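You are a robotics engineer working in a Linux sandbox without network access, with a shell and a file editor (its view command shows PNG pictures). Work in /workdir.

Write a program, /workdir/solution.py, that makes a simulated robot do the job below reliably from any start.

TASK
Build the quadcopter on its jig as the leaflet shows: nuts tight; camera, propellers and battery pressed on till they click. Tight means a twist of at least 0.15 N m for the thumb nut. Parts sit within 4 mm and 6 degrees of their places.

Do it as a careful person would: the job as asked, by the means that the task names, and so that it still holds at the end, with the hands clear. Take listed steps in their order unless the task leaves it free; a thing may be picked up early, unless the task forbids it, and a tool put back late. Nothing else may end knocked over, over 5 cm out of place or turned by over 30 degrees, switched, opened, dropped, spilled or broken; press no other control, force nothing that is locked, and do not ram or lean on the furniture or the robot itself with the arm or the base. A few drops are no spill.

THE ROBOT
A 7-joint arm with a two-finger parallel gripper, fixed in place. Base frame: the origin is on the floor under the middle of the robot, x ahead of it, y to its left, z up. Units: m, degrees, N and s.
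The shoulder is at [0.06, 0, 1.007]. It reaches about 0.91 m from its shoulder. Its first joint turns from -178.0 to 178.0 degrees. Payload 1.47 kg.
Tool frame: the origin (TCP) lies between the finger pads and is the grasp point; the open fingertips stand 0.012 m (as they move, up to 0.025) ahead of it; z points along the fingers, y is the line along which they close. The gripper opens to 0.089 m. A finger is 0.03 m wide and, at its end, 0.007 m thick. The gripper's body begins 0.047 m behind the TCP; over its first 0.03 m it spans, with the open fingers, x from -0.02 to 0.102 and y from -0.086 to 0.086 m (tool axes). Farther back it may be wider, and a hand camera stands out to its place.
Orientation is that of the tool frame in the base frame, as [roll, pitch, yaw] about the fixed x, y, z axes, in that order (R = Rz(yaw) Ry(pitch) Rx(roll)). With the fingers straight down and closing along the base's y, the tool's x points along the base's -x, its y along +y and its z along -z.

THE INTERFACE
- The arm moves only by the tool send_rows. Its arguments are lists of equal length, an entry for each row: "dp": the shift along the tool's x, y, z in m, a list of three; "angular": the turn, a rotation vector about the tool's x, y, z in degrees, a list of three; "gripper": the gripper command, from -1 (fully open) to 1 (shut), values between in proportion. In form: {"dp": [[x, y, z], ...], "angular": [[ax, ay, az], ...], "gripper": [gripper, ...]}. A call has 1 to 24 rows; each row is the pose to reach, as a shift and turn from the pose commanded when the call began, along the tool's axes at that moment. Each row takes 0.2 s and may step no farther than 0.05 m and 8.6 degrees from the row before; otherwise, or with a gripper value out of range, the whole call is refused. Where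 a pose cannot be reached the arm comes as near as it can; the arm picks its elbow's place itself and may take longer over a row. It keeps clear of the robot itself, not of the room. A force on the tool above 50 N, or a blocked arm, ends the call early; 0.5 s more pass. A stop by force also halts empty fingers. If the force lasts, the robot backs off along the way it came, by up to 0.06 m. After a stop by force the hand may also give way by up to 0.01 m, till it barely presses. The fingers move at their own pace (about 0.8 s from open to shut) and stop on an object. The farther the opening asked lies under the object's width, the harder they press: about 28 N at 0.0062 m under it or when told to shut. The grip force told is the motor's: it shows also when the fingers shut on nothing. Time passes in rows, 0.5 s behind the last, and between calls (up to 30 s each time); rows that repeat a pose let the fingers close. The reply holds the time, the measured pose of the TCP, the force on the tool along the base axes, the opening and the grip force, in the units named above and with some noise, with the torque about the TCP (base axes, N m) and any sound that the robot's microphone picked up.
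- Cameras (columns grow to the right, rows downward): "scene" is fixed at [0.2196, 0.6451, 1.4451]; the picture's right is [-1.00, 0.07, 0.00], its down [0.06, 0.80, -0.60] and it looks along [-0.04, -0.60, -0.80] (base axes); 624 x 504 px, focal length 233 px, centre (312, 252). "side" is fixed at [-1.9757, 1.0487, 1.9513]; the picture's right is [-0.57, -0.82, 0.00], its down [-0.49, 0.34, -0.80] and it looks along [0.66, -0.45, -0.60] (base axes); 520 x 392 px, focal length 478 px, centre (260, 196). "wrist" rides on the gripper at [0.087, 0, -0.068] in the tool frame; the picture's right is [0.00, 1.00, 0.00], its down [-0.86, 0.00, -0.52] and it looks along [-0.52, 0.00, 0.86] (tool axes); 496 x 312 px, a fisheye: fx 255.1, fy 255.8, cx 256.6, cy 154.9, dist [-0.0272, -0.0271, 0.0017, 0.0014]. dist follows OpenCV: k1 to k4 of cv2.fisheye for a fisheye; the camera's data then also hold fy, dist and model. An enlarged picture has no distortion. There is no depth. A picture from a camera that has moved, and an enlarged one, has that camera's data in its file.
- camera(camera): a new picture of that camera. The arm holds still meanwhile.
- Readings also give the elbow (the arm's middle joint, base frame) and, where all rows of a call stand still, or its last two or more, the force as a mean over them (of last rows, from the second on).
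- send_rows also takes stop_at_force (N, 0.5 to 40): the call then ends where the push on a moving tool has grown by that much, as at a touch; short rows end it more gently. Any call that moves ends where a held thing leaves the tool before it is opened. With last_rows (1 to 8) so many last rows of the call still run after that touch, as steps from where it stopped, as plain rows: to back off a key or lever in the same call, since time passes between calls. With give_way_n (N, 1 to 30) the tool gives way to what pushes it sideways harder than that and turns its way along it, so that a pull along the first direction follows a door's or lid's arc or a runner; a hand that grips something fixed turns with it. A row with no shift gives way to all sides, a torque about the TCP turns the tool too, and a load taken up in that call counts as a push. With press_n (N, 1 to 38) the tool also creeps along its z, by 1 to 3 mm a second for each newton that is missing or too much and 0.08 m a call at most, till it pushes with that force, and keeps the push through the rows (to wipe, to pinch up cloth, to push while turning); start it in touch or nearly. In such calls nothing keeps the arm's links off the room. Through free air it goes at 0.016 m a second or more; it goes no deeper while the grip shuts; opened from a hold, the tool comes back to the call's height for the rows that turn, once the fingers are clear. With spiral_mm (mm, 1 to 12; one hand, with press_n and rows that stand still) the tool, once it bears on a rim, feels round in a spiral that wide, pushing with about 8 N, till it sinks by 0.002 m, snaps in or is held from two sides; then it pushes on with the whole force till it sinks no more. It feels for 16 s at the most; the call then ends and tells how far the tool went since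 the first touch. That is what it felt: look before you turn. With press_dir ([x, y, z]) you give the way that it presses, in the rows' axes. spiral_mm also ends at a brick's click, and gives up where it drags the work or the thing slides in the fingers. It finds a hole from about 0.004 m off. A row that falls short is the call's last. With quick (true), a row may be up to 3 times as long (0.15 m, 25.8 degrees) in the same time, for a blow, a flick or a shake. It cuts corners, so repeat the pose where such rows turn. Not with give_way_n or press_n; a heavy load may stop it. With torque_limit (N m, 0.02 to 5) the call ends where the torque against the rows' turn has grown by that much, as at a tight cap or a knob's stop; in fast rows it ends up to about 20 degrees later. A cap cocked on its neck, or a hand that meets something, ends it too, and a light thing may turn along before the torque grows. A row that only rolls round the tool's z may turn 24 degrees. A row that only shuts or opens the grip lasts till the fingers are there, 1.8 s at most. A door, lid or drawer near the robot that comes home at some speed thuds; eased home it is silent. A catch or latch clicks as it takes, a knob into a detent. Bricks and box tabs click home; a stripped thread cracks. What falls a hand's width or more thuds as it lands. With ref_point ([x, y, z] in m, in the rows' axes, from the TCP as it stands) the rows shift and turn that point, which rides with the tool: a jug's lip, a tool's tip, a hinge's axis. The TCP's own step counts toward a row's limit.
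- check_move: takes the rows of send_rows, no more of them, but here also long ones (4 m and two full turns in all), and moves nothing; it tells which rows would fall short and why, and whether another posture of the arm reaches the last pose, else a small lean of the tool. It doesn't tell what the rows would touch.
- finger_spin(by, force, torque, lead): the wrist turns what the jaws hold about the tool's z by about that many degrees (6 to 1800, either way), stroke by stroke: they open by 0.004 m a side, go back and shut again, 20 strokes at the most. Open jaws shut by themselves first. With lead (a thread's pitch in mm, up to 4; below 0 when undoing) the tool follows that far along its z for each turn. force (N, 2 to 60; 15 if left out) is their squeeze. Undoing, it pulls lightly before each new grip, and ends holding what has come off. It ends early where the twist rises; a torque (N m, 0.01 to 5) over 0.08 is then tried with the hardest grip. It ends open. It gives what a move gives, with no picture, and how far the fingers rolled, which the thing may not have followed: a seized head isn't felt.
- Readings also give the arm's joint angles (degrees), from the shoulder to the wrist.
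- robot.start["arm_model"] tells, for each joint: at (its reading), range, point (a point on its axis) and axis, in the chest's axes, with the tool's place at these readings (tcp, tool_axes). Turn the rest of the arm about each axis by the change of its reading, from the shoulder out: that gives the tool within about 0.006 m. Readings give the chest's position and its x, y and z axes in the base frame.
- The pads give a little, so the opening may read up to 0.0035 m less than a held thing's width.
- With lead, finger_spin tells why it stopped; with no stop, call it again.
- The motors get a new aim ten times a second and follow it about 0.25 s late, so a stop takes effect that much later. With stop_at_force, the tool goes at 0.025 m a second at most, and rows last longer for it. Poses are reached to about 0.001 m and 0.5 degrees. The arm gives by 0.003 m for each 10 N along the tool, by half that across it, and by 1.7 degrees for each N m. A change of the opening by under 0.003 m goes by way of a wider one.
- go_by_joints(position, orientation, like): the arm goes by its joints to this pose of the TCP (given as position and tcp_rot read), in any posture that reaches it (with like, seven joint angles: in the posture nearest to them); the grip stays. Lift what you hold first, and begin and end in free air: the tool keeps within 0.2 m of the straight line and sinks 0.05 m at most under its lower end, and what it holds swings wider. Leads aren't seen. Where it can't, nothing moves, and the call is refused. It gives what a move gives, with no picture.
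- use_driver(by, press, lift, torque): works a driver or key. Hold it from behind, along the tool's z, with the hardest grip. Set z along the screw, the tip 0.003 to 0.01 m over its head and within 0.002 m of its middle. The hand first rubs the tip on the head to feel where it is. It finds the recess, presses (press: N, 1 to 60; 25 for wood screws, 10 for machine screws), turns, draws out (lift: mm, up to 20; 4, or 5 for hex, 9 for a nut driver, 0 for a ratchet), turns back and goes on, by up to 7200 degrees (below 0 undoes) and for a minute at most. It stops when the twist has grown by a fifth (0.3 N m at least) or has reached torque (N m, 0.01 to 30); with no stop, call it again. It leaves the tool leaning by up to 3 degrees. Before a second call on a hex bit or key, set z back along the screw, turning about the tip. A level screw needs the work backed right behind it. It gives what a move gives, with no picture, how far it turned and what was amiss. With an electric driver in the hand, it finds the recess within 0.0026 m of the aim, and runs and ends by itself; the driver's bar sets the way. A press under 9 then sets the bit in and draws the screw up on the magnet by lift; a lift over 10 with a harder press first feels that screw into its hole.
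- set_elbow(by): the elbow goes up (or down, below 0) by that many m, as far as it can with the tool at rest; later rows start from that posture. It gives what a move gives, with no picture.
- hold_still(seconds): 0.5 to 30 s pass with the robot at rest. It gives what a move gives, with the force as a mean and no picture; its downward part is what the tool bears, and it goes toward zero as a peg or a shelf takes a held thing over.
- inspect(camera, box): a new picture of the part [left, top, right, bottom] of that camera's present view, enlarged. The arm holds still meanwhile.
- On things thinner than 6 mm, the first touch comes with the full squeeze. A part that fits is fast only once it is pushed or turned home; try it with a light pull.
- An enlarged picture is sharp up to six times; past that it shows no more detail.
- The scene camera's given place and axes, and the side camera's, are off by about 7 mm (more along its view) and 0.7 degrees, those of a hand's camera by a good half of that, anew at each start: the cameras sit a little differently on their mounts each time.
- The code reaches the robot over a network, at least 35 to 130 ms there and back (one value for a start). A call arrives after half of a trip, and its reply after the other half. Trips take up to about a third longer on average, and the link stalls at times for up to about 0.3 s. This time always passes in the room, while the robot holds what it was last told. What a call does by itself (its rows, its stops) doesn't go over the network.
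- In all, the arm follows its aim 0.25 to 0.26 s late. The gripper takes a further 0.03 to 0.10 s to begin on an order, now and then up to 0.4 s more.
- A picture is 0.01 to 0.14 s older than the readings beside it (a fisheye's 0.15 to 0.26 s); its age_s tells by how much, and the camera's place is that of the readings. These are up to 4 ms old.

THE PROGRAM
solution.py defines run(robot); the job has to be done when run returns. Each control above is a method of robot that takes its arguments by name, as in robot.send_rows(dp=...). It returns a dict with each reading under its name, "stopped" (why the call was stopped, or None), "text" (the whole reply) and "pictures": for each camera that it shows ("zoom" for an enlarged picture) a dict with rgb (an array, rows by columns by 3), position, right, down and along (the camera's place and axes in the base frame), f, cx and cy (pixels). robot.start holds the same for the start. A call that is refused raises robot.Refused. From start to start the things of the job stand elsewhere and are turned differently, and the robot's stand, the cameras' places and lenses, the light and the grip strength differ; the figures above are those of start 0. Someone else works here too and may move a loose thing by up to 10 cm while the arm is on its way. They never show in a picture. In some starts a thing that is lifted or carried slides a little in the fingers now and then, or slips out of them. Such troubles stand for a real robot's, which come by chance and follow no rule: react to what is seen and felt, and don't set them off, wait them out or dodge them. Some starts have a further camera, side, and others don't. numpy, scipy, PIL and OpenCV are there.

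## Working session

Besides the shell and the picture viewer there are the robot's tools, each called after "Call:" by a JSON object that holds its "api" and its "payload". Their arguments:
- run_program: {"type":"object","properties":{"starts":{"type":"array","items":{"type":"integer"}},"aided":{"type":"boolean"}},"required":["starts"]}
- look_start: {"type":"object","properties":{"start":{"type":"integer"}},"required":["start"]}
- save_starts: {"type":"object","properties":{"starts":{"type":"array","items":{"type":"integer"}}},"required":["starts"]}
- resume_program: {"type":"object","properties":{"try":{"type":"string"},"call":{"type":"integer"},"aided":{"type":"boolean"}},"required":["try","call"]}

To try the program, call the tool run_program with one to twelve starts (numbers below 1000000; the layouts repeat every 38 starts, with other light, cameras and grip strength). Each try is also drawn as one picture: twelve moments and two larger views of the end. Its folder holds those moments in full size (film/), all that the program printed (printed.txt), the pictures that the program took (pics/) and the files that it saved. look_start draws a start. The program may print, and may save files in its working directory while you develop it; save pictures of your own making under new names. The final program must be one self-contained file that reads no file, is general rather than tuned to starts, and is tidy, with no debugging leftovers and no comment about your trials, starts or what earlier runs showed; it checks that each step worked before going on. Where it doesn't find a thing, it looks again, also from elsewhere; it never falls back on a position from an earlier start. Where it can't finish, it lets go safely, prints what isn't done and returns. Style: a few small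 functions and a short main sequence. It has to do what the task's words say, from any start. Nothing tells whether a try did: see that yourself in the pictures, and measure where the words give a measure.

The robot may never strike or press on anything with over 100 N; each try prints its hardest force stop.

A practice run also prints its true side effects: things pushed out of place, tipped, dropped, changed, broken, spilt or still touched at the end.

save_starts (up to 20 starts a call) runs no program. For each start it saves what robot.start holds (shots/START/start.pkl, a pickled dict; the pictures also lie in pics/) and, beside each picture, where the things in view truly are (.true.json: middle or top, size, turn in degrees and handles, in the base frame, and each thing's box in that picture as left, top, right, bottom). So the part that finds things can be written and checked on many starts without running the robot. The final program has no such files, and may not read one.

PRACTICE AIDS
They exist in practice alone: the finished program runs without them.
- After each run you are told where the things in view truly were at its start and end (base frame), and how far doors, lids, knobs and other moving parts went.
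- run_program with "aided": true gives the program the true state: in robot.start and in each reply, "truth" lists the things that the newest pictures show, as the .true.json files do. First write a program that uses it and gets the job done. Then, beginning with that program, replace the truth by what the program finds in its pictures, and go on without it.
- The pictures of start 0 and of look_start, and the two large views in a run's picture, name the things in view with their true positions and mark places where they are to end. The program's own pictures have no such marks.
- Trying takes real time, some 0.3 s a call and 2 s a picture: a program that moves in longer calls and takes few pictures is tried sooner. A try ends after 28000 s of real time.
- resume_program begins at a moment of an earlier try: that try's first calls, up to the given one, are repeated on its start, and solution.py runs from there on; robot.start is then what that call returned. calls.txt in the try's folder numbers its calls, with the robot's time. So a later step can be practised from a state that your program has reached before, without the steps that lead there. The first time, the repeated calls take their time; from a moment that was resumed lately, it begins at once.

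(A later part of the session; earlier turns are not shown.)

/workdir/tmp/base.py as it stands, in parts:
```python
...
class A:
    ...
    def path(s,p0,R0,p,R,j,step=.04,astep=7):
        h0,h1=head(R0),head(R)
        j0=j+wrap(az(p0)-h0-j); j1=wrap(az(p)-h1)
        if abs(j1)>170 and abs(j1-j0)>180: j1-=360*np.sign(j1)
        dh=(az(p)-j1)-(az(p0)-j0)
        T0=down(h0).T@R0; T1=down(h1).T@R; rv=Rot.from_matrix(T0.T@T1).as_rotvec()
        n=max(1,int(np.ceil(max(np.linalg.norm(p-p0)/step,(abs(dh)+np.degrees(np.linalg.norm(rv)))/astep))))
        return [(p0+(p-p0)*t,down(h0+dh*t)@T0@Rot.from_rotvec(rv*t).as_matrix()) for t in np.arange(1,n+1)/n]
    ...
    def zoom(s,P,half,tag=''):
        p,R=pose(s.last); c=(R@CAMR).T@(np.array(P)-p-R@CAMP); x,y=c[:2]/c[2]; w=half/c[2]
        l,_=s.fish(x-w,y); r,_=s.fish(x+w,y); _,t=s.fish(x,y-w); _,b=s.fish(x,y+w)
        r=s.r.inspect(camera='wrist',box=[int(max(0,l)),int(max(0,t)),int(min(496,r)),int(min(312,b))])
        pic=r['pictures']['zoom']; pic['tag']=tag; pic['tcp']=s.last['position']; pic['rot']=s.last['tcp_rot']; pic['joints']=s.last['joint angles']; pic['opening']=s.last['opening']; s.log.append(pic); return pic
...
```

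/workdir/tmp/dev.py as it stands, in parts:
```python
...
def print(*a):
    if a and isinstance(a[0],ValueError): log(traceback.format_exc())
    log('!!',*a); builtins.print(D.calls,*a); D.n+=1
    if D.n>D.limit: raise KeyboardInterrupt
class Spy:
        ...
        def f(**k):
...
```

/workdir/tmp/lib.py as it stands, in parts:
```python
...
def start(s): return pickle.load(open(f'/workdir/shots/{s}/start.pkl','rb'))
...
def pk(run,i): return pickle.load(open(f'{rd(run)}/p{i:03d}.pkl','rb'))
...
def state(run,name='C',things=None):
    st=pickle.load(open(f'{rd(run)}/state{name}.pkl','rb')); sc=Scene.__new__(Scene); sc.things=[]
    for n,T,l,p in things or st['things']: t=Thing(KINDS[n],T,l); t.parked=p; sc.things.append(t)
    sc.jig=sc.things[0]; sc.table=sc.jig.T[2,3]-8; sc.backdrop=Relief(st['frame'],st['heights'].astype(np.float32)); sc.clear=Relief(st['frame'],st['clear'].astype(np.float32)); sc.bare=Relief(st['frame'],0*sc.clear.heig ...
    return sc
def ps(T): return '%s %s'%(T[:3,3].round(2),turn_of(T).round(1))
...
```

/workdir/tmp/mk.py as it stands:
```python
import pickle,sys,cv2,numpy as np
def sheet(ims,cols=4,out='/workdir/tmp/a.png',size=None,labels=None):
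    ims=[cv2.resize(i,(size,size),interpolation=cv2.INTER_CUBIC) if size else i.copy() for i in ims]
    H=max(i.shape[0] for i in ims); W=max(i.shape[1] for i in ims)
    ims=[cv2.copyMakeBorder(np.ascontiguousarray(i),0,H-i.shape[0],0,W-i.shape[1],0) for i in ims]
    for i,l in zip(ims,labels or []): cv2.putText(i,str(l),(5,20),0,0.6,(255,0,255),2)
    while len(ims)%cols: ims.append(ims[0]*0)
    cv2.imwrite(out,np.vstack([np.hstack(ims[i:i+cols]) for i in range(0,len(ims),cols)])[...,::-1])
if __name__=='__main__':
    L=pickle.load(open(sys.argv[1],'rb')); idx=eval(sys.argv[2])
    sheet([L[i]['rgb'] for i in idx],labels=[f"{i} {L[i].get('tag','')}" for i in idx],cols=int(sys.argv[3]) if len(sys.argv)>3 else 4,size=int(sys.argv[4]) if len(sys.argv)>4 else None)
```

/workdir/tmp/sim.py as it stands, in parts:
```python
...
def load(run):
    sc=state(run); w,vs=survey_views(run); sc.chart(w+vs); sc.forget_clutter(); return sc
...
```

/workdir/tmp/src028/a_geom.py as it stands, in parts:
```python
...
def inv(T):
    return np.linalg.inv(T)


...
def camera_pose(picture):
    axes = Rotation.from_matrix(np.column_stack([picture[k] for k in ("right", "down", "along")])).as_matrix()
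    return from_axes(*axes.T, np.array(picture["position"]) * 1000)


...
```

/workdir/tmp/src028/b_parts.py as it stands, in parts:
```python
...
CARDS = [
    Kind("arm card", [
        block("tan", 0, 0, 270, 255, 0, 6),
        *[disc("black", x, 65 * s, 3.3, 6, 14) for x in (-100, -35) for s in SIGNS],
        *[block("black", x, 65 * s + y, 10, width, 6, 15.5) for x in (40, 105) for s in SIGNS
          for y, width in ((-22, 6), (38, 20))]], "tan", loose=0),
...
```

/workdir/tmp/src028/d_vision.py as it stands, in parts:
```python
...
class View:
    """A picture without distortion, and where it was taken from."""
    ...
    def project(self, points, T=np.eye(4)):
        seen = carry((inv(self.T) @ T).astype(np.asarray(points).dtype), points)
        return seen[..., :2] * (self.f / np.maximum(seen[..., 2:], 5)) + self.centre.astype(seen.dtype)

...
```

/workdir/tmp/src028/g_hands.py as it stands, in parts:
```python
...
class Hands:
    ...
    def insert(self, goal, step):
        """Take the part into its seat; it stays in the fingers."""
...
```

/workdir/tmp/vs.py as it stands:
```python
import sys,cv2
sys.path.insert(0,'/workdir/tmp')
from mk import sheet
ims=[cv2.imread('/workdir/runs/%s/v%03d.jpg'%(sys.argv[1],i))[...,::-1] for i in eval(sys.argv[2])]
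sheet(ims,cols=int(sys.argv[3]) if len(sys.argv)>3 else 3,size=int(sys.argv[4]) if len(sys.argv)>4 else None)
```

```bash
cd /workdir; grep -v '^ *[0-9]* *[0-9.]*   \. ' runs/029_start36/out.txt | cut -c1-260 | head -120
```

```text
   4    8.2 UNFOLD [25.0, 1.4, 6.1, 111.1, -0.2, 67.5, -148.9] [-20.3, -40.6, -0.3, 137.1, 3.3, 55.9, -7.1]
  25   43.4 calibrated [ 0.22 -2.77 -8.87] [ 0.1 -0.1  0. ] [ 460.05 -144.81  748.27] [   0.   -0. -180.]
  63   99.5    + found sleeve fit1.03 at[214. -56.   4.] t0 
  63   99.5    + found speed controller fit0.80 at[ 63. 151.   8.] t1 
  63   99.5    + found yellow propeller fit1.05 at[ 152. -442.   -4.] t3 
  63   99.5    + found thumb nut fit1.04 at[30. 48.  5.] t2 
  63   99.5    + found clamp plate fit1.01 at[-40. 166.  16.] t15 
  63   99.5    + found flight controller fit0.89 at[ 67. 223.   8.] t1 
  63   99.5    + found red motor arm fit0.82 at[173.   3.   7.] t1 
  63   99.5    + found thumb nut fit1.01 at[ 171. -141.   10.] t10 
  63   99.5    + found bottom plate fit0.90 at[-135.  119.   23.] t3 
  63   99.5    + found battery fit1.01 at[143. 368.  11.] t2 
  63   99.5    + found yellow propeller fit1.05 at[-35. -89.   3.] t3 
  63   99.5    + found sleeve fit1.05 at[-42.  66.  12.] t0 
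  63   99.5    + found red propeller fit1.06 at[144. -55.  -3.] t0 
  63   99.5    + found red propeller fit1.06 at[-150. -174.   -3.] t1 
  63   99.5    + found top plate fit0.96 at[-63. 314.  11.] t0 
  63   99.5    + found yellow motor arm fit0.81 at[-132. -289.    6.] t1 
  63   99.5    + found red motor arm fit0.87 at[-137.  -16.   12.] t5 
  63   99.5    + found camera fit0.96 at[ 43. 414.   3.] t178 
  63   99.5 ==== CLEAR ['sleeve fit1.05 at[-42.  66.  12.] t0 ', 'bottom plate fit0.90 at[-135.  119.   23.] t3 ', 'thumb nut fit1.04 at[30. 48.  5.] t2 ', 'yellow propeller fit1.05 at[-35. -89.   3.] t3 '] missing ['yellow motor arm']
  63   99.5 ==== STEP 0 bottom plate real 117 cpu 29 mem 387
  67  128.8 find sleeve fit1.05 at[-43.  66.  11.] t0  [30, 31]
  67  128.8 pick sleeve w12 m1.09 drop0.0 pitch0 roll0 tip[ 0.   0.  13.5] to [ 20. 184.  -2.]
  69  134.6 confirm True 32 [-0.01  0.03  0.06] [ 0.   0.  -0.4]
  72  139.8    left 0.1
  76  144.9 held 33 0.71  | 0.51 d[-0.5 -0.1 -0.5] r[-0.1 -0.2 -0. ] | 0.46 d[-0.1  0.1 -0.1] r[ 1.6 -5.3  1.3] 
  77  148.1    left 2.0
  80  151.5 parked sleeve fit1.05 at[ 20. 184.  10.] t0 
  85  158.1 find thumb nut fit1.04 at[29. 48.  7.] t2  [34, 35]
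  85  158.1 pick thumb nut w24 m0.92 drop0.0 pitch0 roll0 tip[0.  0.  6.3] to [140.  76.  -8.]
  87  162.8 confirm True 36 [-0.02 -0.06 -0.02] [-0.2  0.1 -0.6]
  90  167.9    left -0.3
  95  176.6 held 37 0.17  | 0.62 d[ 0.1 -0.   0.1] r[ 0.1  0.  -0. ] | 0.63 d[-0.  -0.   0.2] r[ 0.1 -0.3 -0.3] 
  96  179.6    left 2.8
  99  183.1 parked thumb nut fit1.04 at[140.  76.  -1.] t0 
 104  191.2 find yellow propeller fit1.05 at[-35. -89.   4.] t1  [38, 39]
 104  191.2 pick yellow propeller w14 m1.03 drop0.0 pitch0 roll0 tip[0.  0.  1.8] to [  -4. -152.   -1.]
 107  199.6 confirm True 40 [ 0.04  0.03 -0.08] [ 0.  -0.3  0. ]
 110  204.8    left 4.3
 111  205.6 !! the fingers met something at the yellow propeller
 116  212.5 find yellow propeller fit1.05 at[-35. -89.   4.] t0  [41, 42]
 116  212.5 pick yellow propeller w14 m1.21 drop0.0 pitch0 roll0 tip[0.  0.  1.8] to [ -28. -236.   -1.]
 119  221.8 confirm True 43 [0.07 0.   0.09] [ 0.2  0.  -0. ]
 122  226.9    left 4.2
 123  227.7 !! the fingers met something at the yellow propeller
 128  235.4 find yellow propeller fit1.04 at[-35. -89.   4.] t1  [44, 45]
 128  235.4 pick yellow propeller w14 m1.38 drop0.0 pitch0 roll0 tip[0.  0.  1.8] to [   8. -152.   -1.]
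 131  244.5 confirm True 46 [-0.01 -0.01  0.05] [-0.  -0.3  0. ]
 134  249.7    left 4.0
 135  250.5 !! the fingers met something at the yellow propeller
 140  259.2 find bottom plate fit0.91 at[-135.  119.   22.] t3  [47, 48]
 140  259.2 pick bottom plate w58 m1.02 drop0.0 pitch0 roll0 tip[11.   0.  -0.8] to [ 0. -0. 10.]
 143  268.1 confirm True 49 [-0.07 -0.06 -0.03] [ 0.1 -0.1  0. ]
 146  273.3    left 0.4
 150  279.8 held 50 0.24  | 0.73 d[ 0.2 -0.   0.1] r[ 0.  -0.   0.3] | 0.74 d[ 0.3 -0.   0. ] r[ 0.  -0.   0.3] 
 155  285.8    left 4.1
 157  291.6 rub (1.6,) [-0.1  0.6 -1.4]
 158  293.7    left 1.6
 158  293.7 lowered True 0.2
 158  293.7 inserted [0.29 0.12 0.22] [ 0.1 -0.  -0.2]
 166  304.0 check bottom plate True 0.79 0.80 [ 0.45 -0.07 -0.03] [-0.  -0.  -0.1] 52 
 166  304.0 BUILT bottom plate [ 0.45 -0.07  0.  ] [-0.  -0.  -0.1] 
 166  304.0 ==== STEP 1 yellow motor arm real 264 cpu 43 mem 534
 170  310.9 find yellow motor arm fit0.80 at[-132. -289.    7.] t0  [53, 54]
 170  310.9 pick yellow motor arm w14 m0.91 drop0.0 pitch0 roll0 tip[-60.   0.   3.] to [-66. -76.  12.]
 172  315.5 confirm True 55 [ 0.02  0.02 -0.06] [ 0.  0. -0.]
 175  320.7    left -0.3
 180  330.2 held 56 0.09  | 0.71 d[ 0.  -0.1  0. ] r[-0.2 -0.2 -0.1] | 0.71 d[ 0.  -0.1  0.1] r[-0.4 -0.3 -0.2] 
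 185  337.8    left 1.3
 185  337.8 lowered True 0.2
 185  337.8 inserted [ 0.81 -0.28  0.43] [ 0.1 -0.2 -0. ]
 193  349.5 check yellow motor arm True 0.68 0.68 [ 0.71 -0.16  0.33] [-0.  -0.   0.1] 58 
 193  349.5 BUILT yellow motor arm [ 0.71 -0.16  0.  ] [-0.  -0.   0.1] 
 193  349.5 ==== STEP 2 red motor arm real 307 cpu 46 mem 534
 197  357.1 find red motor arm fit0.85 at[-137.  -16.   11.] t5  [59, 60]
 197  357.1 pick red motor arm w14 m0.63 drop0.0 pitch-12 roll0 tip[-45.9  -0.    3.3] to [-66.  76.  12.]
 199  363.9 confirm True 61 [-0.03  0.03 -0.07] [ 0.9 -0.   0.1]
 202  369.2    left 0.4
 207  377.6 held 62 0.14  | 0.59 d[0.1 0.  0.1] r[-0.   0.6 -0.2] | 0.60 d[-0.7 -0.   0.1] r[0.5 4.8 0.2] 
 212  384.1    left 5.3
 215  390.9 rub (1.6,) [0.2 0.1 0. ]
 216  393.3    left 2.2
 216  393.3 lowered True 1.0
 216  393.3 inserted [-0.52 -0.18  1.41] [ 0.1 -0.6 -0. ]
 224  402.8 check red motor arm True 0.70 0.71 [-0.59 -0.13  0.52] [-0.  -0.  -0.1] 64 
 224  402.8 BUILT red motor arm [-0.59 -0.13 -0.  ] [-0.  -0.  -0.1] 
 224  402.8 ==== STEP 3 red motor arm real 360 cpu 49 mem 534
 228  409.6 find red motor arm fit0.88 at[172.   3.   7.] t0  [65, 66]
 228  409.6 pick red motor arm w14 m0.80 drop0.0 pitch0 roll0 tip[-46.   0.   0.] to [ 67. -76.  13.]
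 230  413.4 confirm True 67 [ 0.05  0.02 -0.43] [-0.3  0.3  0. ]
 233  418.8    left 1.0
 237  424.3 held 68 0.36  | 0.75 d[ 0.3 -0.   0.2] r[0.3 0.1 0. ] | 0.74 d[ 0.5 -0.   0.1] r[ 0.5  0.2 -0. ] 
 242  431.5    left 1.5
 242  431.5 lowered True 0.3
 242  431.5 inserted [-0.69  0.42  0.2 ] [ 0.4  0.1 -0.1]
 250  442.0 check red motor arm True 0.74 0.74 [-0.71  0.43 -0.21] [-0.   0.   0.1] 70 
 250  442.0 BUILT red motor arm [-0.71  0.43  0.  ] [-0.   0.   0.1] 
 250  442.0 ==== STEP 4 yellow motor arm real 400 cpu 50 mem 534
 400  664.2 !! no yellow motor arm was found
 561  901.6 !! no yellow motor arm was found
 725 1143.9 !! no yellow motor arm was found
 757 1193.5 TOO LONG
 757 1193.5 Traceback (most recent call last):
  File "solution.py", line 2198, in run
    try: _run(robot)
         ~~~~^^^^^^^
  File "solution.py", line 2078, in run
    stacked = job.keep_trying(job.eyes.survey, 3) and job.build(STACK)
                                                      ~~~~~~~~~^^^^^^^
  File "solution.py", line 2045, in build
    if len(self.built) < count and not self.keep_trying(self.advance, 30):
                                       ~~~~~~~~~~~~~~~~^^^^^^^^^^^^^^^^^^
  File "solution.py", line 2061, in keep_trying
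    if action():
       ~~~~~~^^
  File "solution.py", line 2126, in g
    b=safe(before,s,*a); r=f(s,*a,**k); safe(after,s,r,b,*a)
                           ~^^^^^^^^^^
  File "solution.py", line 2037, in advance
```

```bash
cd /workdir; sed -n '/==== STEP 5/,/==== STEP 6/p' runs/029_start31/out.txt | cut -c1-230 | head -130
```

```text
 229  392.8 ==== STEP 5 clamp plate real 368 cpu 48 mem 498
 230  396.5   . send_rows 14 {} z863.0 j2,14,30,127,32,23,-72 F [0.6, -0.2, 0.0] M [-0.02, 0.01, 0.02] o89.0 g0  
 232  400.1   . send_rows 14 {} z887.8 j23,22,22,103,-24,58,-78 F [0.3, 0.2, -0.4] M [-0.01, 0.02, 0.01] o89.0 g0  
 233  400.1 check bottom plate True 0.86 0.86 [-0.18  0.05  0.52] [-0. -0. -0.] 69 
 234  403.4   . send_rows 12 {} z857.0 j5,28,32,110,18,32,-73 F [1.0, 0.3, 0.0] M [0.03, 0.01, 0.01] o89.0 g0  
 236  406.2   . send_rows 10 {} z863.2 j24,33,24,92,-10,56,-70 F [0.0, -0.8, 0.2] M [-0.03, -0.03, 0.02] o89.0 g0  
 237  406.2 check yellow motor arm True 0.82 0.81 [ 0.04 -0.11 -0.02] [ 0.   0.  -0.1] 71 
 238  409.3   . send_rows 11 {} z855.9 j2,26,28,113,20,26,-66 F [0.8, 0.2, -0.2] M [0.01, 0.0, 0.03] o89.0 g0  
 240  412.1   . send_rows 10 {} z863.2 j20,34,20,91,-8,56,-63 F [0.5, 0.2, -0.3] M [-0.02, -0.04, 0.03] o89.0 g0  
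 241  412.1 check red motor arm True 0.75 0.77 [ 0.14 -0.23  0.95] [ 0.  -0.  -0.3] 73 
 242  414.4   . send_rows 7 {} z865.2 j10,18,29,119,13,34,-63 F [-0.1, -0.8, 0.6] M [0.01, 0.0, -0.01] o89.0 g0  
 244  417.7   . send_rows 13 {} z882.2 j20,16,27,114,-25,51,-88 F [0.9, -0.6, 0.0] M [0.0, 0.02, 0.0] o89.0 g0  
 245  417.7 check red motor arm True 0.80 0.82 [ 0.29 -0.13  1.06] [ 0.  -0.  -0.2] 75 
 246  421.6   . send_rows 15 {} z856.1 j-4,13,30,129,37,26,-82 F [-0.3, 0.1, 0.3] M [-0.01, -0.01, 0.04] o89.0 g0  
 248  425.2   . send_rows 14 {} z881.4 j16,18,23,110,-24,54,-83 F [-0.5, 0.3, 0.1] M [-0.02, -0.04, 0.0] o89.0 g0  
 249  425.2 check yellow motor arm True 0.82 0.82 [ 0.05 -0.29  0.71] [0. 0. 0.] 77 
 249  425.2 frame [0, 1, 2, 3, 4]
 250  429.7   . send_rows 18 {} z821.1 j-8,58,30,77,14,14,-56 F [-0.1, 0.3, 0.2] M [-0.01, -0.01, 0.02] o89.0 g0  
 252  431.8   . send_rows 7 {} z814.5 j-5,54,23,85,18,3,-46 F [-0.6, 0.5, 0.2] M [-0.01, 0.03, 0.03] o89.0 g0  
 253  431.8 find clamp plate fit1.00 at[-127.  390.    6.] t10  [78, 79]
 254  436.7   . send_rows 7 {} z837.4 j-19,49,38,96,15,9,-60 F [0.6, -0.6, -0.9] M [-0.02, -0.02, -0.02] o89.0 g0  
 256  441.1   . send_rows 18 {} z873.2 j15,56,12,52,-30,67,-103 F [-0.5, -0.1, -1.1] M [0.0, 0.02, -0.03] o89.0 g0  
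 257  441.1 find top plate fit1.04 at[-73. 321.  11.] t0  [80, 81]
 257  441.1 pick top plate w37 m-1.23 drop0.0 pitch20 roll0 tip[1.2 0.  9.2] to [   8. -236.   -3.]
 258  447.5   . send_rows 22 {} z844.6 j18,56,-5,56,3,53,37 F [-0.6, -0.1, -0.4] M [0.01, -0.02, 0.0] o45.3 g0  
 259  451.7   . send_rows 18 {} z817.5 j21,61,-15,54,30,51,132 F [0.0, -0.3, 0.6] M [-0.02, 0.01, 0.0] o45.3 g0  
 260  451.7 confirm True 82 [ 0.12 -0.04 -0.  ] [-0.   0.1  0. ]
 261  453.0   . send_rows 3 {'stop_at_force': 5} z809.0 j20,63,-15,53,30,51,133 F [-0.7, 0.3, 0.6] M [0.01, 0.03, -0.01] o45.3 g0  
 262  454.2   . send_rows 3 {'stop_at_force': 5} z800.3 j20,64,-14,51,30,51,133 F [-0.5, -0.6, 0.7] M [0.03, 0.0, 0.01] o45.3 g0  
 263  456.8   . send_rows 10 {'stop_at_force': 3} z786.0 j20,67,-14,49,30,50,134 F [-0.4, 0.0, -0.9] M [-0.03, 0.02, 0.03] o45.3 g0  
 263  456.8    left -0.3
 264  458.2   . send_rows 2 {} z786.2 j20,67,-14,49,30,50,134 F [0.2, 0.1, -0.1] M [0.01, 0.0, 0.03] o36.7 g26  
 265  459.4   . send_rows 3 {} z797.9 j20,66,-14,49,30,51,134 F [0.0, -0.5, -0.8] M [0.03, 0.01, 0.0] o36.7 g26  
 266  464.4   . send_rows 22 {} z841.1 j26,32,9,102,-7,26,15 F [0.5, -0.1, -0.3] M [-0.01, -0.03, -0.01] o36.7 g26  
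 267  469.4   . send_rows 22 {} z810.9 j33,35,29,105,-49,33,-86 F [0.7, 0.3, -0.8] M [0.01, 0.03, 0.0] o36.7 g26  
 268  471.4   . send_rows 7 {} z791.0 j36,40,32,102,-55,37,-107 F [-0.7, -0.8, 0.1] M [-0.03, 0.03, -0.01] o36.7 g27  
 269  471.4 held 83 1.14  | 0.86 d[0.8 0.2 0.8] r[-0.   3.9  0.2] | 0.86 d[0.3 0.1 1.5] r[-0.   3.8  0.2] 
 270  474.4   . send_rows 11 {'stop_at_force': 2.5} z778.1 j39,40,28,104,-62,33,-100 F [-0.2, 0.0, 0.8] M [0.04, -0.05, 0.0] o36.7 g26 STOP row 11: touch 
 270  474.4    left 4.1
 271  475.6   . send_rows 2 {} z778.1 j39,40,28,104,-62,33,-100 F [-1.0, 0.1, -0.1] M [0.01, -0.03, 0.01] o44.7 g0  
 272  476.8   . send_rows 3 {} z790.8 j38,38,30,105,-60,34,-101 F [0.1, 0.3, -0.2] M [-0.01, -0.02, 0.01] o44.7 g0  
 273  477.8   . send_rows 2 {} z808.9 j37,36,31,106,-58,35,-103 F [-0.4, 0.3, 0.8] M [0.0, 0.03, -0.02] o44.7 g0  
 273  477.8 parked top plate fit1.04 at[   8. -236.    2.] t0 
 274  479.1   . send_rows 1 {} z825.0 j36,34,33,106,-56,36,-105 F [-0.5, -0.7, 0.1] M [0.0, 0.02, 0.04] o44.7 g0  
 275  484.5   . send_rows 22 {} z826.2 j12,43,14,90,-12,22,-24 F [0.0, -0.3, -0.4] M [0.0, 0.01, -0.04] o88.9 g0  
 276  486.9   . send_rows 9 {} z822.8 j1,56,20,80,-3,4,-21 F [0.0, 0.8, -0.4] M [0.01, -0.04, -0.01] o88.9 g0  
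 278  488.9   . send_rows 6 {} z816.2 j-10,55,27,86,-4,2,-28 F [1.0, -0.6, -0.4] M [0.0, -0.02, 0.02] o88.9 g0  
 279  488.9 find clamp plate fit0.95 at[-128.  391.    5.] t12  [84, 85]
 279  488.9 pick clamp plate w34 m-4.74 drop0.0 pitch46 roll-20 tip[ 2.6  2.4 16.8] to [176. 136.  -3.]
 280  491.2   . send_rows 1 {} z827.0 j-10,54,27,86,-4,3,-27 F [-1.0, 0.2, -0.9] M [-0.01, 0.01, 0.02] o88.9 g0  
 281  496.8   . send_rows 22 {} z802.2 j1,69,22,56,-51,20,-112 F [-0.2, -0.7, -0.3] M [0.01, 0.0, 0.03] o41.2 g0  
 282  497.8   . send_rows 2 {} z802.0 j1,69,22,56,-51,20,-112 F [-0.7, 0.1, -0.3] M [0.01, 0.03, -0.03] o41.2 g0  
 283  497.8 confirm True 86 [-0.26  0.36  0.9 ] [-1.8  0.6 -0.1]
 284  499.1   . send_rows 3 {'stop_at_force': 5} z795.1 j3,71,20,54,-52,19,-111 F [-0.7, -0.2, 0.5] M [-0.01, 0.0, 0.02] o41.2 g0  
 285  500.3   . send_rows 3 {'stop_at_force': 5} z788.6 j4,74,21,50,-51,20,-112 F [0.0, -0.3, 0.6] M [0.0, 0.0, 0.01] o41.2 g0  
 286  503.1   . send_rows 10 {'stop_at_force': 3} z780.7 j5,79,22,43,-50,22,-116 F [0.6, 0.1, 1.7] M [-0.02, 0.01, -0.01] o41.2 g0 STOP row 10: touch 
 286  503.1    left 3.6
 287  504.1   . send_rows 1 {} z801.1 j3,68,19,58,-53,18,-108 F [0.1, -0.6, 1.0] M [-0.01, 0.06, 0.04] o41.2 g0  
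 287  504.1 !! the fingers met something at the clamp plate
 288  506.1   . send_rows 1 {} z832.9 j2,65,21,60,-52,20,-110 F [0.2, 0.5, 0.3] M [0.02, -0.01, 0.04] o41.2 g0  
 289  511.8   . send_rows 22 {} z819.7 j-13,62,37,77,-4,14,-44 F [-0.4, -0.2, -0.3] M [-0.04, 0.0, 0.01] o88.7 g0  
 291  514.0   . send_rows 7 {} z813.6 j-9,55,26,86,-0,3,-31 F [0.0, 0.1, 0.3] M [-0.01, 0.02, 0.0] o88.7 g0  
 292  514.0 find clamp plate fit1.00 at[-127.  391.    6.] t9  [87, 88]
 292  514.0 pick clamp plate w34 m-4.54 drop0.0 pitch-46 roll20 tip[ 2.6  5.  14.5] to [176. 160.  -3.]
 293  516.2   . send_rows 1 {} z826.6 j-9,53,26,87,0,4,-30 F [0.2, -0.3, 0.3] M [0.04, -0.01, 0.0] o88.7 g0  
 294  520.2   . send_rows 15 {} z800.4 j29,68,-22,61,10,12,48 F [0.5, -1.0, 0.3] M [0.01, -0.04, 0.04] o41.6 g0  
 295  520.2 confirm True 89 [0.03 0.2  0.33] [ 0.2  0.1 -0. ]
 296  521.5   . send_rows 3 {'stop_at_force': 5} z793.9 j28,70,-21,58,10,13,48 F [-0.2, 0.0, 0.5] M [0.01, -0.02, 0.01] o41.6 g0  
 297  522.7   . send_rows 3 {'stop_at_force': 5} z786.7 j27,73,-21,54,10,15,48 F [-1.1, -0.5, 0.3] M [0.01, -0.01, -0.01] o41.6 g0  
 298  525.1   . send_rows 10 {'stop_at_force': 3} z780.4 j26,76,-22,48,9,17,49 F [1.1, -0.4, 1.3] M [-0.01, -0.01, 0.01] o41.6 g0 STOP row 9: touch 
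 298  525.1    left 7.1
 299  526.6   . send_rows 1 {} z801.3 j29,67,-22,62,10,12,48 F [0.0, -0.2, 0.0] M [-0.01, 0.04, -0.02] o41.6 g0  
 299  526.6 !! the fingers met something at the clamp plate
 300  528.2   . send_rows 1 {} z834.2 j30,63,-22,64,9,14,47 F [0.1, -0.7, -0.1] M [-0.03, 0.02, 0.0] o41.6 g0  
 301  531.2   . send_rows 8 {} z828.7 j30,58,-20,76,-2,7,27 F [0.1, -0.4, 0.3] M [-0.01, 0.02, 0.0] o88.6 g0  
 303  533.3   . send_rows 7 {} z808.7 j45,71,-38,58,1,26,54 F [-0.1, 0.0, 0.6] M [0.0, 0.04, -0.02] o88.6 g0  
 304  533.3 find clamp plate fit0.99 at[-126.  391.    6.] t8  [90, 91]
 305  537.3   . send_rows 13 {} z902.0 j80,27,-37,103,-2,45,63 F [-0.1, 0.6, 0.0] M [0.03, 0.0, -0.01] o88.6 g0  
 307  540.6   . send_rows 13 {} z909.6 j74,18,-40,110,28,55,95 F [-0.4, 0.2, 0.0] M [-0.02, -0.02, 0.0] o88.6 g0  
 309  544.4   . send_rows 15 {} z977.1 j111,20,-24,96,-22,67,97 F [0.6, 0.3, -0.5] M [0.0, 0.01, 0.0] o88.6 g0  
 311  547.0   . send_rows 9 {} z976.2 j106,-2,-28,120,-32,66,107 F [0.6, -0.1, -1.3] M [0.02, -0.01, 0.04] o88.6 g0  
 313  549.3   . send_rows 8 {} z976.8 j93,-4,-36,122,-34,64,103 F [-1.1, -0.3, 0.2] M [-0.03, -0.03, 0.01] o88.6 g0  
 315  552.1   . send_rows 10 {} z976.5 j80,15,-53,108,-18,63,96 F [-0.4, -0.3, -0.1] M [-0.02, 0.03, -0.03] o88.6 g0  
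 317  554.7   . send_rows 9 {} z977.3 j46,41,-48,75,2,70,82 F [0.4, 1.0, 0.2] M [0.02, 0.02, -0.01] o88.6 g0  
 319  558.0   . send_rows 13 {} z978.8 j32,46,-27,63,6,50,29 F [0.0, -1.2, 0.0] M [-0.04, -0.01, 0.01] o88.6 g0  
 321  560.6   . send_rows 9 {} z976.1 j58,13,-32,111,-11,33,35 F [-0.6, -0.1, -0.3] M [0.03, 0.0, -0.02] o88.6 g0  
 323  563.2   . send_rows 9 {} z977.8 j69,11,-23,111,-17,35,44 F [-0.2, 0.0, -0.3] M [-0.07, 0.0, 0.01] o88.6 g0  
 325  565.6   . send_rows 8 {} z977.9 j76,8,-15,114,-21,35,47 F [0.5, -0.7, 0.1] M [0.01, 0.0, 0.03] o88.6 g0  
 327  567.9   . send_rows 8 {} z976.8 j85,18,-12,102,-17,37,41 F [-0.1, 0.9, -0.1] M [-0.01, 0.02, 0.0] o88.6 g0  
 329  570.5   . send_rows 9 {} z967.8 j75,54,-9,51,-11,44,32 F [-0.5, -0.3, -0.1] M [0.01, 0.01, 0.0] o88.6 g0  
 331  573.0   . send_rows 9 {} z977.6 j55,53,-2,48,-4,52,11 F [1.0, 1.1, 0.4] M [-0.01, -0.01, -0.02] o88.6 g0  
 333  575.6   . send_rows 8 {} z978.3 j48,40,-6,69,-3,44,16 F [0.2, -0.4, -0.1] M [-0.03, 0.04, -0.03] o88.6 g0  
 335  577.9   . send_rows 8 {} z968.7 j42,45,-13,67,-4,35,24 F [1.0, -0.2, 0.5] M [0.01, 0.02, 0.01] o88.6 g0  
 337  580.4   . send_rows 8 {} z968.6 j31,54,-16,52,-2,42,26 F [1.3, 0.0, -0.4] M [0.0, -0.02, 0.0] o88.6 g0  
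 338  580.4    + found red propeller fit0.85 at[157. -57.  -4.] t10 
 338  580.4    + found yellow propeller fit1.05 at[-140. -139.   -4.] t3 
 338  580.4    + found camera fit0.95 at[197.  55.   2.] t7 
 338  580.4    + found sleeve fit0.99 at[-141.  239.    9.] t2 
 338  580.4    + found speed controller fit0.90 at[ 53. 157.   8.] t2 
 338  580.4    + found flight controller fit0.89 at[ 57. 229.   8.] t0 
 338  580.4    + found sleeve fit0.94 at[ 69. 307.  10.] t1 
 338  580.4    + found thumb nut fit1.05 at[162. 341.   1.] t40 
 338  580.4    + found thumb nut fit0.99 at[136.  61.  -1.] t9 
 338  580.4    + found battery fit1.02 at[166. 402.   4.] t2 
 338  580.4    + found yellow propeller fit1.06 at[  65. -368.    2.] t1 
 339  595.3   . send_rows 8 {} z838.9 j24,57,-12,64,1,34,19 F [-0.9, 0.1, -0.2] M [0.01, 0.02, 0.01] o88.6 g0  
 341  597.7   . send_rows 8 {} z807.0 j44,70,-36,59,-2,26,56 F [-0.2, -0.4, -0.3] M [0.01, -0.01, 0.02] o88.6 g0  
 342  597.7 find clamp plate fit1.01 at[-126.  392.    5.] t8  [109, 110]
 342  597.7 pick clamp plate w34 m-4.44 drop0.0 pitch-46 roll20 tip[ 2.6  2.4 16.8] to [176. 148.  -3.]
 343  599.8   . send_rows 1 {} z825.0 j44,68,-36,60,-2,27,55 F [-0.6, -0.4, -0.1] M [-0.01, -0.05, 0.01] o88.6 g0  
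 344  601.8   . send_rows 7 {} z801.5 j28,68,-21,62,8,11,50 F [0.2, -0.3, -0.5] M [0.0, 0.01, 0.0] o41.3 g0  
 345  601.8 confirm True 111 [-0.01  0.07 -0.23] [-1.8  0.1 -0.1]
 346  603.3   . send_rows 3 {'stop_at_force': 5} z794.2 j29,71,-23,59,8,11,51 F [0.3, 0.0, -0.1] M [0.06, 0.02, -0.04] o40.6 g0  
 347  604.5   . send_rows 3 {'stop_at_force': 5} z787.1 j28,73,-23,55,8,12,52 F [0.4, 0.2, 1.2] M [0.0, -0.02, 0.04] o40.6 g0  
 348  607.1   . send_rows 10 {'stop_at_force': 3} z780.0 j26,77,-23,48,7,15,52 F [0.6, -0.5, 1.6] M [-0.06, -0.04, -0.02] o41.1 g0 STOP row 10: touch 
 348  607.1    left 5.4
 349  608.0   . send_rows 1 {} z799.3 j30,68,-23,63,8,9,51 F [-0.4, 0.2, -0.1] M [-0.01, 0.01, -0.03] o40.9 g0  
 349  608.0 !! the fingers met something at the clamp plate
 350  609.6   . send_rows 1 {} z833.5 j31,64,-23,66,7,11,50 F [0.3, 0.5, 0.4] M [0.0, -0.02, -0.02] o40.9 g0  
 351  613.1   . send_rows 8 {} z827.9 j30,58,-20,76,-5,7,29 F [0.4, 0.6, 0.7] M [-0.01, -0.02, 0.05] o88.8 g0  
 353  615.3   . send_rows 7 {} z807.0 j45,70,-37,59,-1,26,55 F [-0.3, 0.7, 0.0] M [0.01, -0.02, -0.04] o88.8 g0  
 354  615.3 find clamp plate fit1.03 at[-123.  392.    2.] t1  [112, 113]
 354  615.3 SHOVE clamp plate fit1.03 at[-123.  392.    2.] t1  [-24.57 -61.26   0.  ] (np.float64(23.665612733704492), array([ 12.26, -44.71,   0.  ]))
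 355  618.2   . send_rows 1 {} z827.7 j45,68,-37,60,-1,27,54 F [-0.7, 0.6, 0.3] M [0.0, 0.04, 0.02] o88.8 g0  
 356  621.8   . send_rows 11 {} z805.0 j13,67,3,62,-8,5,-2 F [0.0, 1.0, -0.7] M [0.04, -0.03, -0.04] o0.0 g21  
 357  623.6   . send_rows 6 {'stop_at_force': 3} z783.4 j13,70,2,60,-8,4,-2 F [-1.0, 0.8, 0.3] M [0.0, 0.01, 0.02] o0.0 g21  
 358  627.2   . send_rows 14 {'stop_at_force': 3} z774.0 j14,71,2,59,-8,4,-2 F [0.0, -0.7, -0.2] M [-0.02, 0.02, -0.05] o0.0 g21 STOP row 14: touch 
 358  627.2    left 0.5
 359  628.0   . send_rows 1 {} z775.0 j14,71,2,59,-8,4,-2 F [-0.2, 0.2, 0.2] M [-0.01, -0.02, -0.01] o0.0 g22  
 360  632.1   . send_rows 17 {'stop_at_force': 6} z774.2 j6,62,6,76,-11,-5,-6 F [-0.2, -0.6, 0.0] M [0.01, 0.03, 0.01] o0.0 g21  
```

```bash
cd /workdir; tail -32 runs/028_start28/calls.txt | cut -c1-220; ls runs/028_start28/pics | tail -14; echo; tail -24 runs/028_start29/calls.txt | cut -c1-220; ls runs/028_start29/pics | tail -8; ls runs/028_start31/pics | tail -4
```

```text
420 753.6 s inspect
421 756.3 s send_rows
422 756.5 s inspect
423 758.7 s send_rows
424 758.8 s inspect
425 762.0 s send_rows
426 762.1 s inspect
427 765.4 s send_rows
428 765.5 s inspect
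429 768.2 s send_rows
430 768.4 s inspect
431 771.8 s send_rows
432 772.0 s inspect
433 776.1 s send_rows
434 776.2 s inspect
435 778.7 s send_rows
436 783.8 s send_rows
437 788.0 s send_rows
438 788.1 s inspect
439 789.2 s send_rows
440 790.5 s send_rows
441 793.1 s send_rows
442 794.4 s send_rows
443 795.8 s send_rows
444 798.5 s send_rows
445 798.6 s inspect
446 800.6 s send_rows
447 831.8 s send_rows
448 833.0 s send_rows
449 834.3 s send_rows
450 835.3 s send_rows
451 837.0 s send_rows
472_zoom.json
472_zoom.png
474_zoom.json
474_zoom.png
476_zoom.json
476_zoom.png
478_zoom.json
478_zoom.png
481_zoom.json
481_zoom.png
485_zoom.json
485_zoom.png
492_zoom.json
492_zoom.png

1542 2626.3 s set_elbow
1543 2627.5 s send_rows
1544 2627.6 s inspect
1545 2628.9 s send_rows
1546 2630.3 s send_rows
1547 2632.8 s send_rows
1548 2633.6 s send_rows
1549 2634.5 s send_rows
1550 2637.7 s send_rows
1551 2637.8 s inspect
1552 2641.1 s send_rows
1553 2641.2 s inspect
1554 2645.1 s send_rows
1555 2645.2 s inspect
1556 2648.5 s send_rows
1557 2648.6 s inspect
1558 2654.4 s send_rows
1559 2657.4 s send_rows
1560 2657.5 s inspect
1561 2658.9 s send_rows
1562 2660.1 s send_rows
1563 2662.5 s send_rows
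1564 2663.3 s send_rows
1565 2664.7 s send_rows
992_zoom.json
992_zoom.png
994_zoom.json
994_zoom.png
996_zoom.json
996_zoom.png
999_zoom.json
999_zoom.png
770_zoom.json
770_zoom.png
772_zoom.json
772_zoom.png
```

```bash
cd /workdir; python tmp/vs.py 029_start36 "[38,40,43,46]" 4 400; grep -A14 'pick yellow propeller w14 m1.21' runs/029_start36/out.txt | cut -c1-200
```

```text
 116  212.5 pick yellow propeller w14 m1.21 drop0.0 pitch0 roll0 tip[0.  0.  1.8] to [ -28. -236.   -1.]
 117  219.2   . send_rows 22 {} z831.6 j-30,4,22,137,-7,38,50 F [0.7, -0.2, 0.4] M [0.02, 0.0, 0.02] o21.8 g0  
 118  221.8   . send_rows 10 {} z806.2 j-31,10,23,135,-7,36,100 F [0.7, 0.3, -0.2] M [-0.02, 0.0, 0.0] o21.8 g0  
 119  221.8 confirm True 43 [0.07 0.   0.09] [ 0.2  0.  -0. ]
 120  223.3   . send_rows 3 {'stop_at_force': 5} z797.8 j-30,12,23,135,-8,34,101 F [-0.2, -0.8, 0.4] M [0.03, 0.04, -0.01] o21.8 g0  
 121  224.5   . send_rows 3 {'stop_at_force': 5} z789.1 j-30,13,22,135,-9,33,102 F [0.4, -0.4, 0.2] M [-0.03, -0.01, 0.01] o21.8 g0  
 122  226.9   . send_rows 10 {'stop_at_force': 3} z778.4 j-29,15,22,135,-11,31,103 F [0.1, -0.1, 0.4] M [0.0, 0.02, 0.0] o21.8 g0 STOP row 9: touch 
 122  226.9    left 4.2
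 123  227.7   . send_rows 1 {} z808.4 j-30,10,23,135,-7,36,100 F [0.0, -0.2, -0.1] M [-0.02, 0.0, 0.0] o21.8 g0  
 123  227.7 !! the fingers met something at the yellow propeller
 124  228.6   . send_rows 1 {} z822.6 j-30,8,23,134,-5,38,99 F [0.7, 0.8, -0.3] M [0.02, 0.02, 0.04] o21.8 g0  
 125  232.0   . send_rows 11 {} z841.6 j-25,-2,26,145,-33,31,89 F [0.5, 0.6, -0.4] M [-0.03, 0.01, 0.0] o88.7 g0  
 127  235.4   . send_rows 13 {} z858.7 j-24,-7,17,145,21,38,97 F [0.5, 0.1, -0.5] M [0.01, -0.02, 0.0] o88.7 g0  
 128  235.4 find yellow propeller fit1.04 at[-35. -89.   4.] t1  [44, 45]
 128  235.4 pick yellow propeller w14 m1.38 drop0.0 pitch0 roll0 tip[0.  0.  1.8] to [   8. -152.   -1.]
```

View /workdir/tmp/a.png

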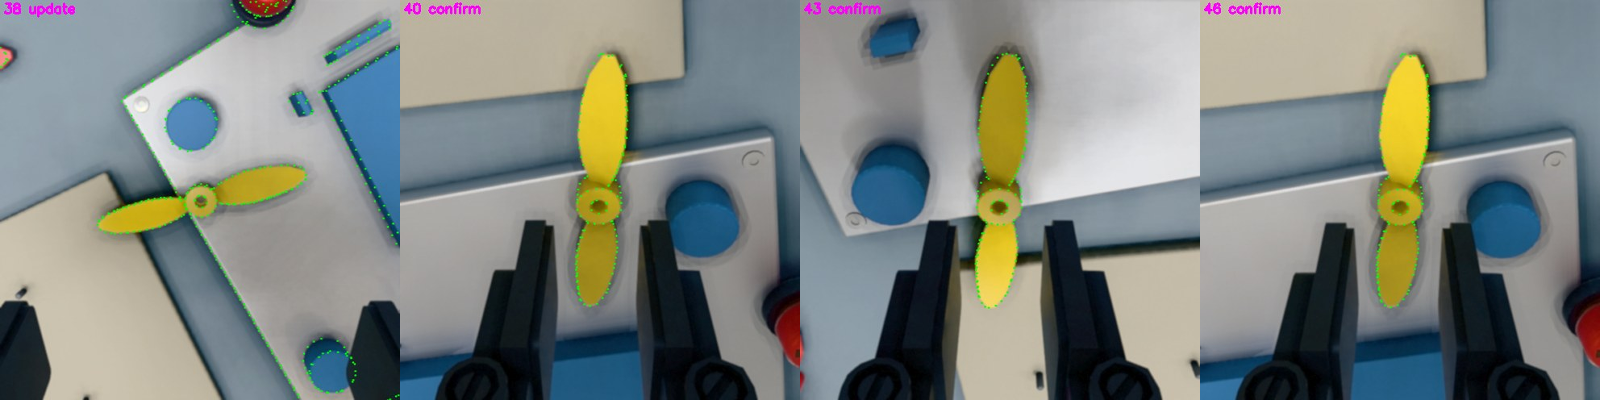

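```bash
cd /workdir; python - <<'EOF'
import glob,cv2,sys
sys.path.insert(0,'tmp')
from mk import sheet
def last(run,n): 
    fs=sorted(glob.glob(f'runs/{run}/pics/*zoom.png'),key=lambda f:int(f.split('/')[-1].split('_')[0])); return fs[-n:]
fs=last('028_start28',4)+last('028_start29',4)+last('028_start31',4)
sheet([cv2.imread(f)[...,::-1] for f in fs],cols=4,size=400,labels=[f.split('/')[1][-2:]+' '+f.split('/')[-1][:4] for f in fs])
EOF
```

```text
(no output)
```

View /workdir/tmp/a.png

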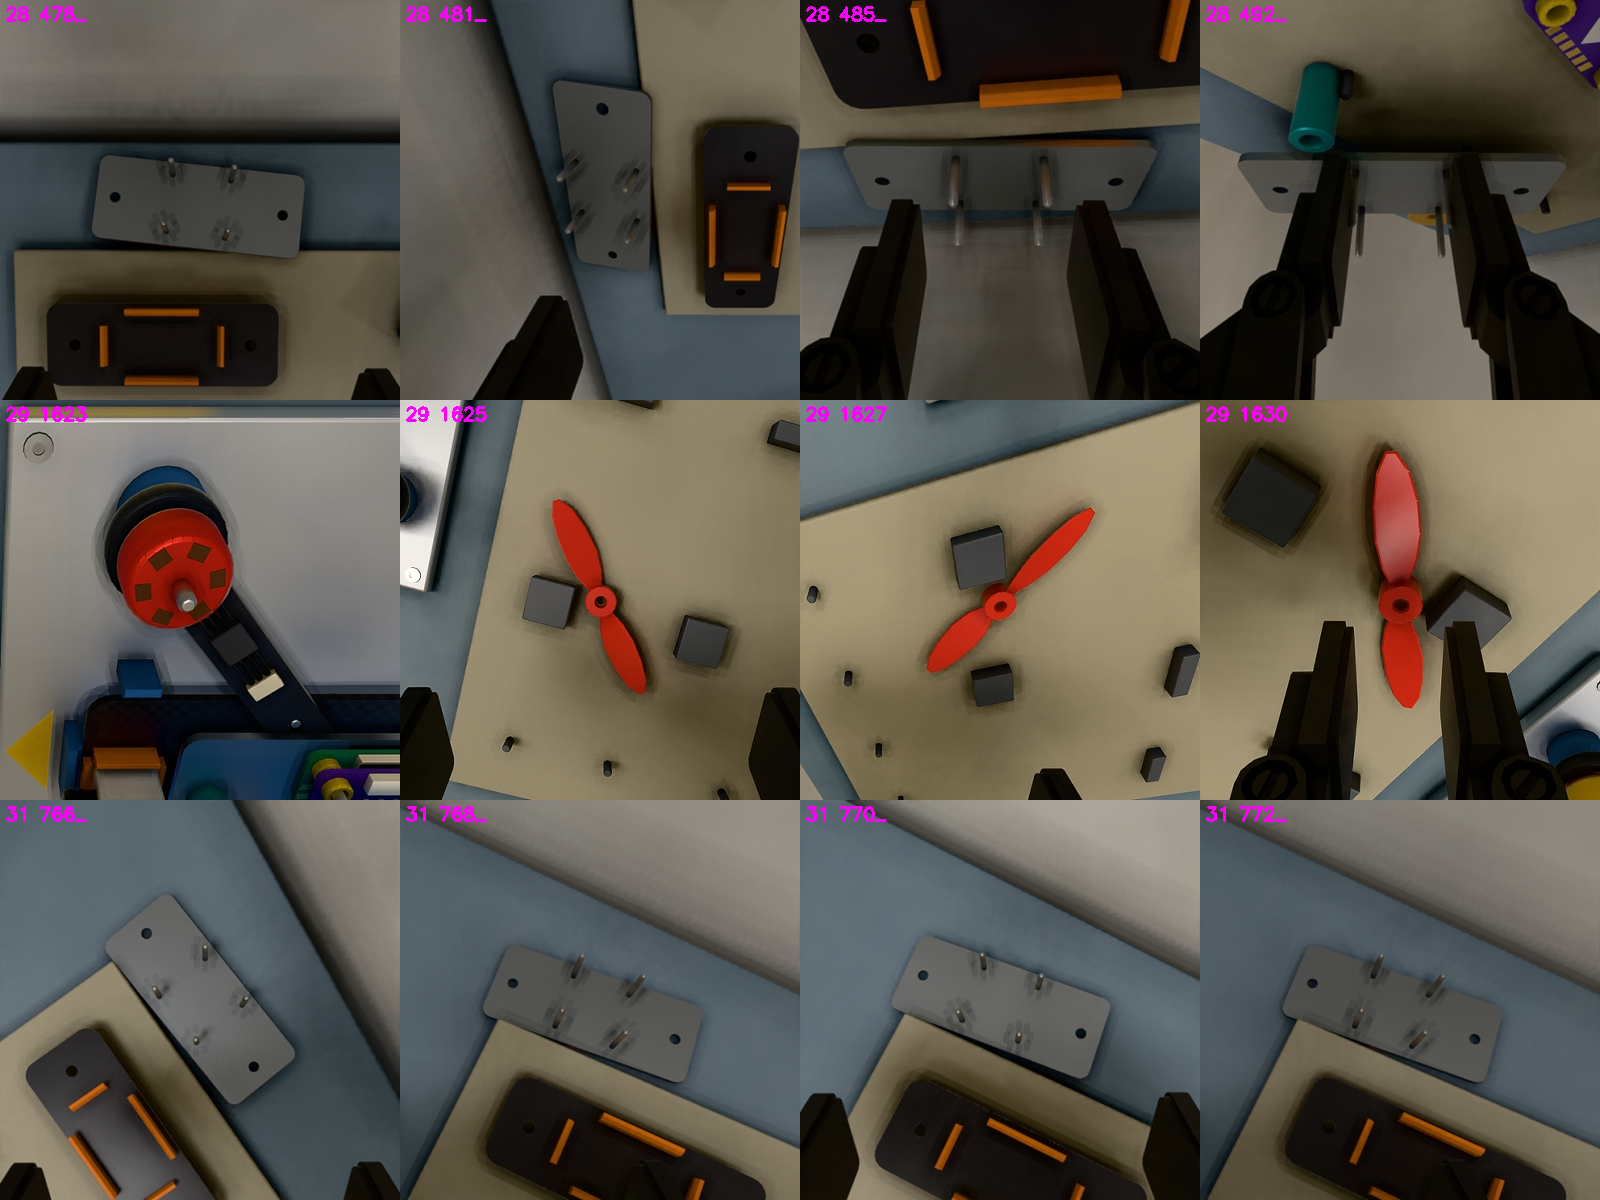

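```bash
cd /workdir; cat runs/028_start29/pics/1625_zoom.json; cat > tmp/t1.py <<'EOF'
import sys,json; sys.path.insert(0,'/workdir/tmp')
from lib import *
def fview(run,n,sc):
    d=json.load(open(f'/workdir/runs/{run}/pics/{n}_zoom.json')); d['rgb']=cv2.imread(f'/workdir/runs/{run}/pics/{n}_zoom.png')[...,::-1].copy()
    T=camera_pose(d); return d,T
if __name__=='__main__':
    sc=state('029_start29','14'); m0=start(0)
    import glob
    nominal=None
    d=pk('029_start29',0) if os.path.exists('/workdir/runs/029_start29/p000.pkl') else pk('029_start29',3)
    print(d.keys())
    d2=pk('029_start29',100); corr=inv(camera_pose(d2['picture']))@d2['T']; print(ps(corr))
    ims=[]
    for n in (1625,1627,1630):
        p,T=fview('028_start29',n,sc); v=View(p,T@corr,sc.st['gains'])
        card=[t for t in sc.things if t.kind is CARDS[1]][0]
        im=v.rgb.copy()
        for s in card.shape.solids:
            h=cv2.convexHull(v.project(s.corners,card.T).round().astype(np.int32)); cv2.polylines(im,[h],True,(0,255,0),1)
        ims.append(im)
    sheet(ims,3,size=520)
EOF
python tmp/t1.py; sed -n '/==== STEP 5/,/==== STEP 6/p' runs/029_start28/out.txt | grep -v '   \. ' | cut -c1-200 | tail -32
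```

```text
{"position": [0.5061, 0.2726, 0.9321], "right": [0.868, -0.4965, -0.0002], "down": [-0.4876, -0.8525, 0.1887], "along": [-0.0938, -0.1637, -0.982], "f": 524.0, "cx": 250.9, "cy": 277.6, "age_s": 0.181}dict_keys(['picture', 'gains', 'T', 'mount', 'tool', 'opening', 'things', 'held', 'call'])
[-1.13  2.59 -8.8 ] [-0.   0.2 -0.3]
 319  566.2 ==== STEP 5 clamp plate real 536 cpu 59 mem 539
 323  572.1 check bottom plate True 0.83 0.83 [-0.02 -0.51  0.03] [-0.   0.  -0.3] 93 
 327  577.9 check yellow motor arm True 0.80 0.81 [ 0.3  -0.18 -0.19] [ 0.  -0.  -0.2] 95 
 331  584.1 check red motor arm True 0.75 0.75 [-0.64  0.08 -0.25] [ 0.   0.  -0.3] 97 
 335  589.8 check red motor arm True 0.77 0.78 [-0.16 -0.06  0.11] [-0.   0.   0.1] 99 
 339  595.7 check yellow motor arm True 0.75 0.76 [0.05 0.09 0.26] [0.  0.  0.1] 101 
 339  595.7 frame [0, 1, 2, 3, 4]
 343  603.6 find clamp plate fit1.01 at[-38. 406.   6.] t8  [102, 103]
 343  603.6 pick clamp plate w34 m-1.73 drop0.0 pitch20 roll0 tip[-0.  13.5  7.2] to [ -28. -140.   -0.]
 347  615.6 confirm True 104 [-0.01  0.04  0.36] [-1.   0.1 -0. ]
 350  621.0    left 0.0
 354  628.2 held 105 0.25  | 0.74 d[0.1 0.1 0.2] r[ 0.5  0.1 -0.4] | 0.56 d[-1.8  0.3 -1.6] r[ 0.6  4.1 -0.3] 
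 355  631.5    left 2.1
 358  635.0 parked clamp plate fit1.01 at[ -28. -140.   11.] t0 
 363  644.2 find clamp plate fit1.04 at[ -30. -142.   10.] t1  [106, 107]
 363  644.2 pick clamp plate w44 m1.03 drop1.2 pitch0 roll0 tip[ 0.   0.  -1.1] to [ 0. -0. 18.]
 366  654.1 confirm True 108 [0.02 0.15 0.37] [ 0.4 -0.2  0.1]
 369  659.5    left 0.1
 373  667.5 held 109 0.64  | 0.79 d[0.5 0.1 0.4] r[ 0.3 -0.  -0.2] | 0.79 d[0.5 0.1 0.4] r[ 0.4 -0.  -0.2] 
 379  678.1    left 27.3
 381  684.1 rub (1.6,) [0.5 0.5 0.5]
 382  685.2    left 27.7
 384  691.1 rub (1.6,) [ 0.1  0.1 -1.9]
 386  700.8    left -0.5
 386  700.8 lowered True 1.3
 386  700.8 inserted [0.5  0.   1.27] [ 0.1  0.  -0. ]
 393  710.2 check clamp plate True 0.80 0.80 [0.42 0.02 0.33] [-0.   0.  -0.3] 111 
 393  710.2 BUILT clamp plate [0.42 0.02 0.  ] [-0.   0.  -0.3] 
 393  710.2 ==== STEP 6 speed controller real 689 cpu 64 mem 539
```

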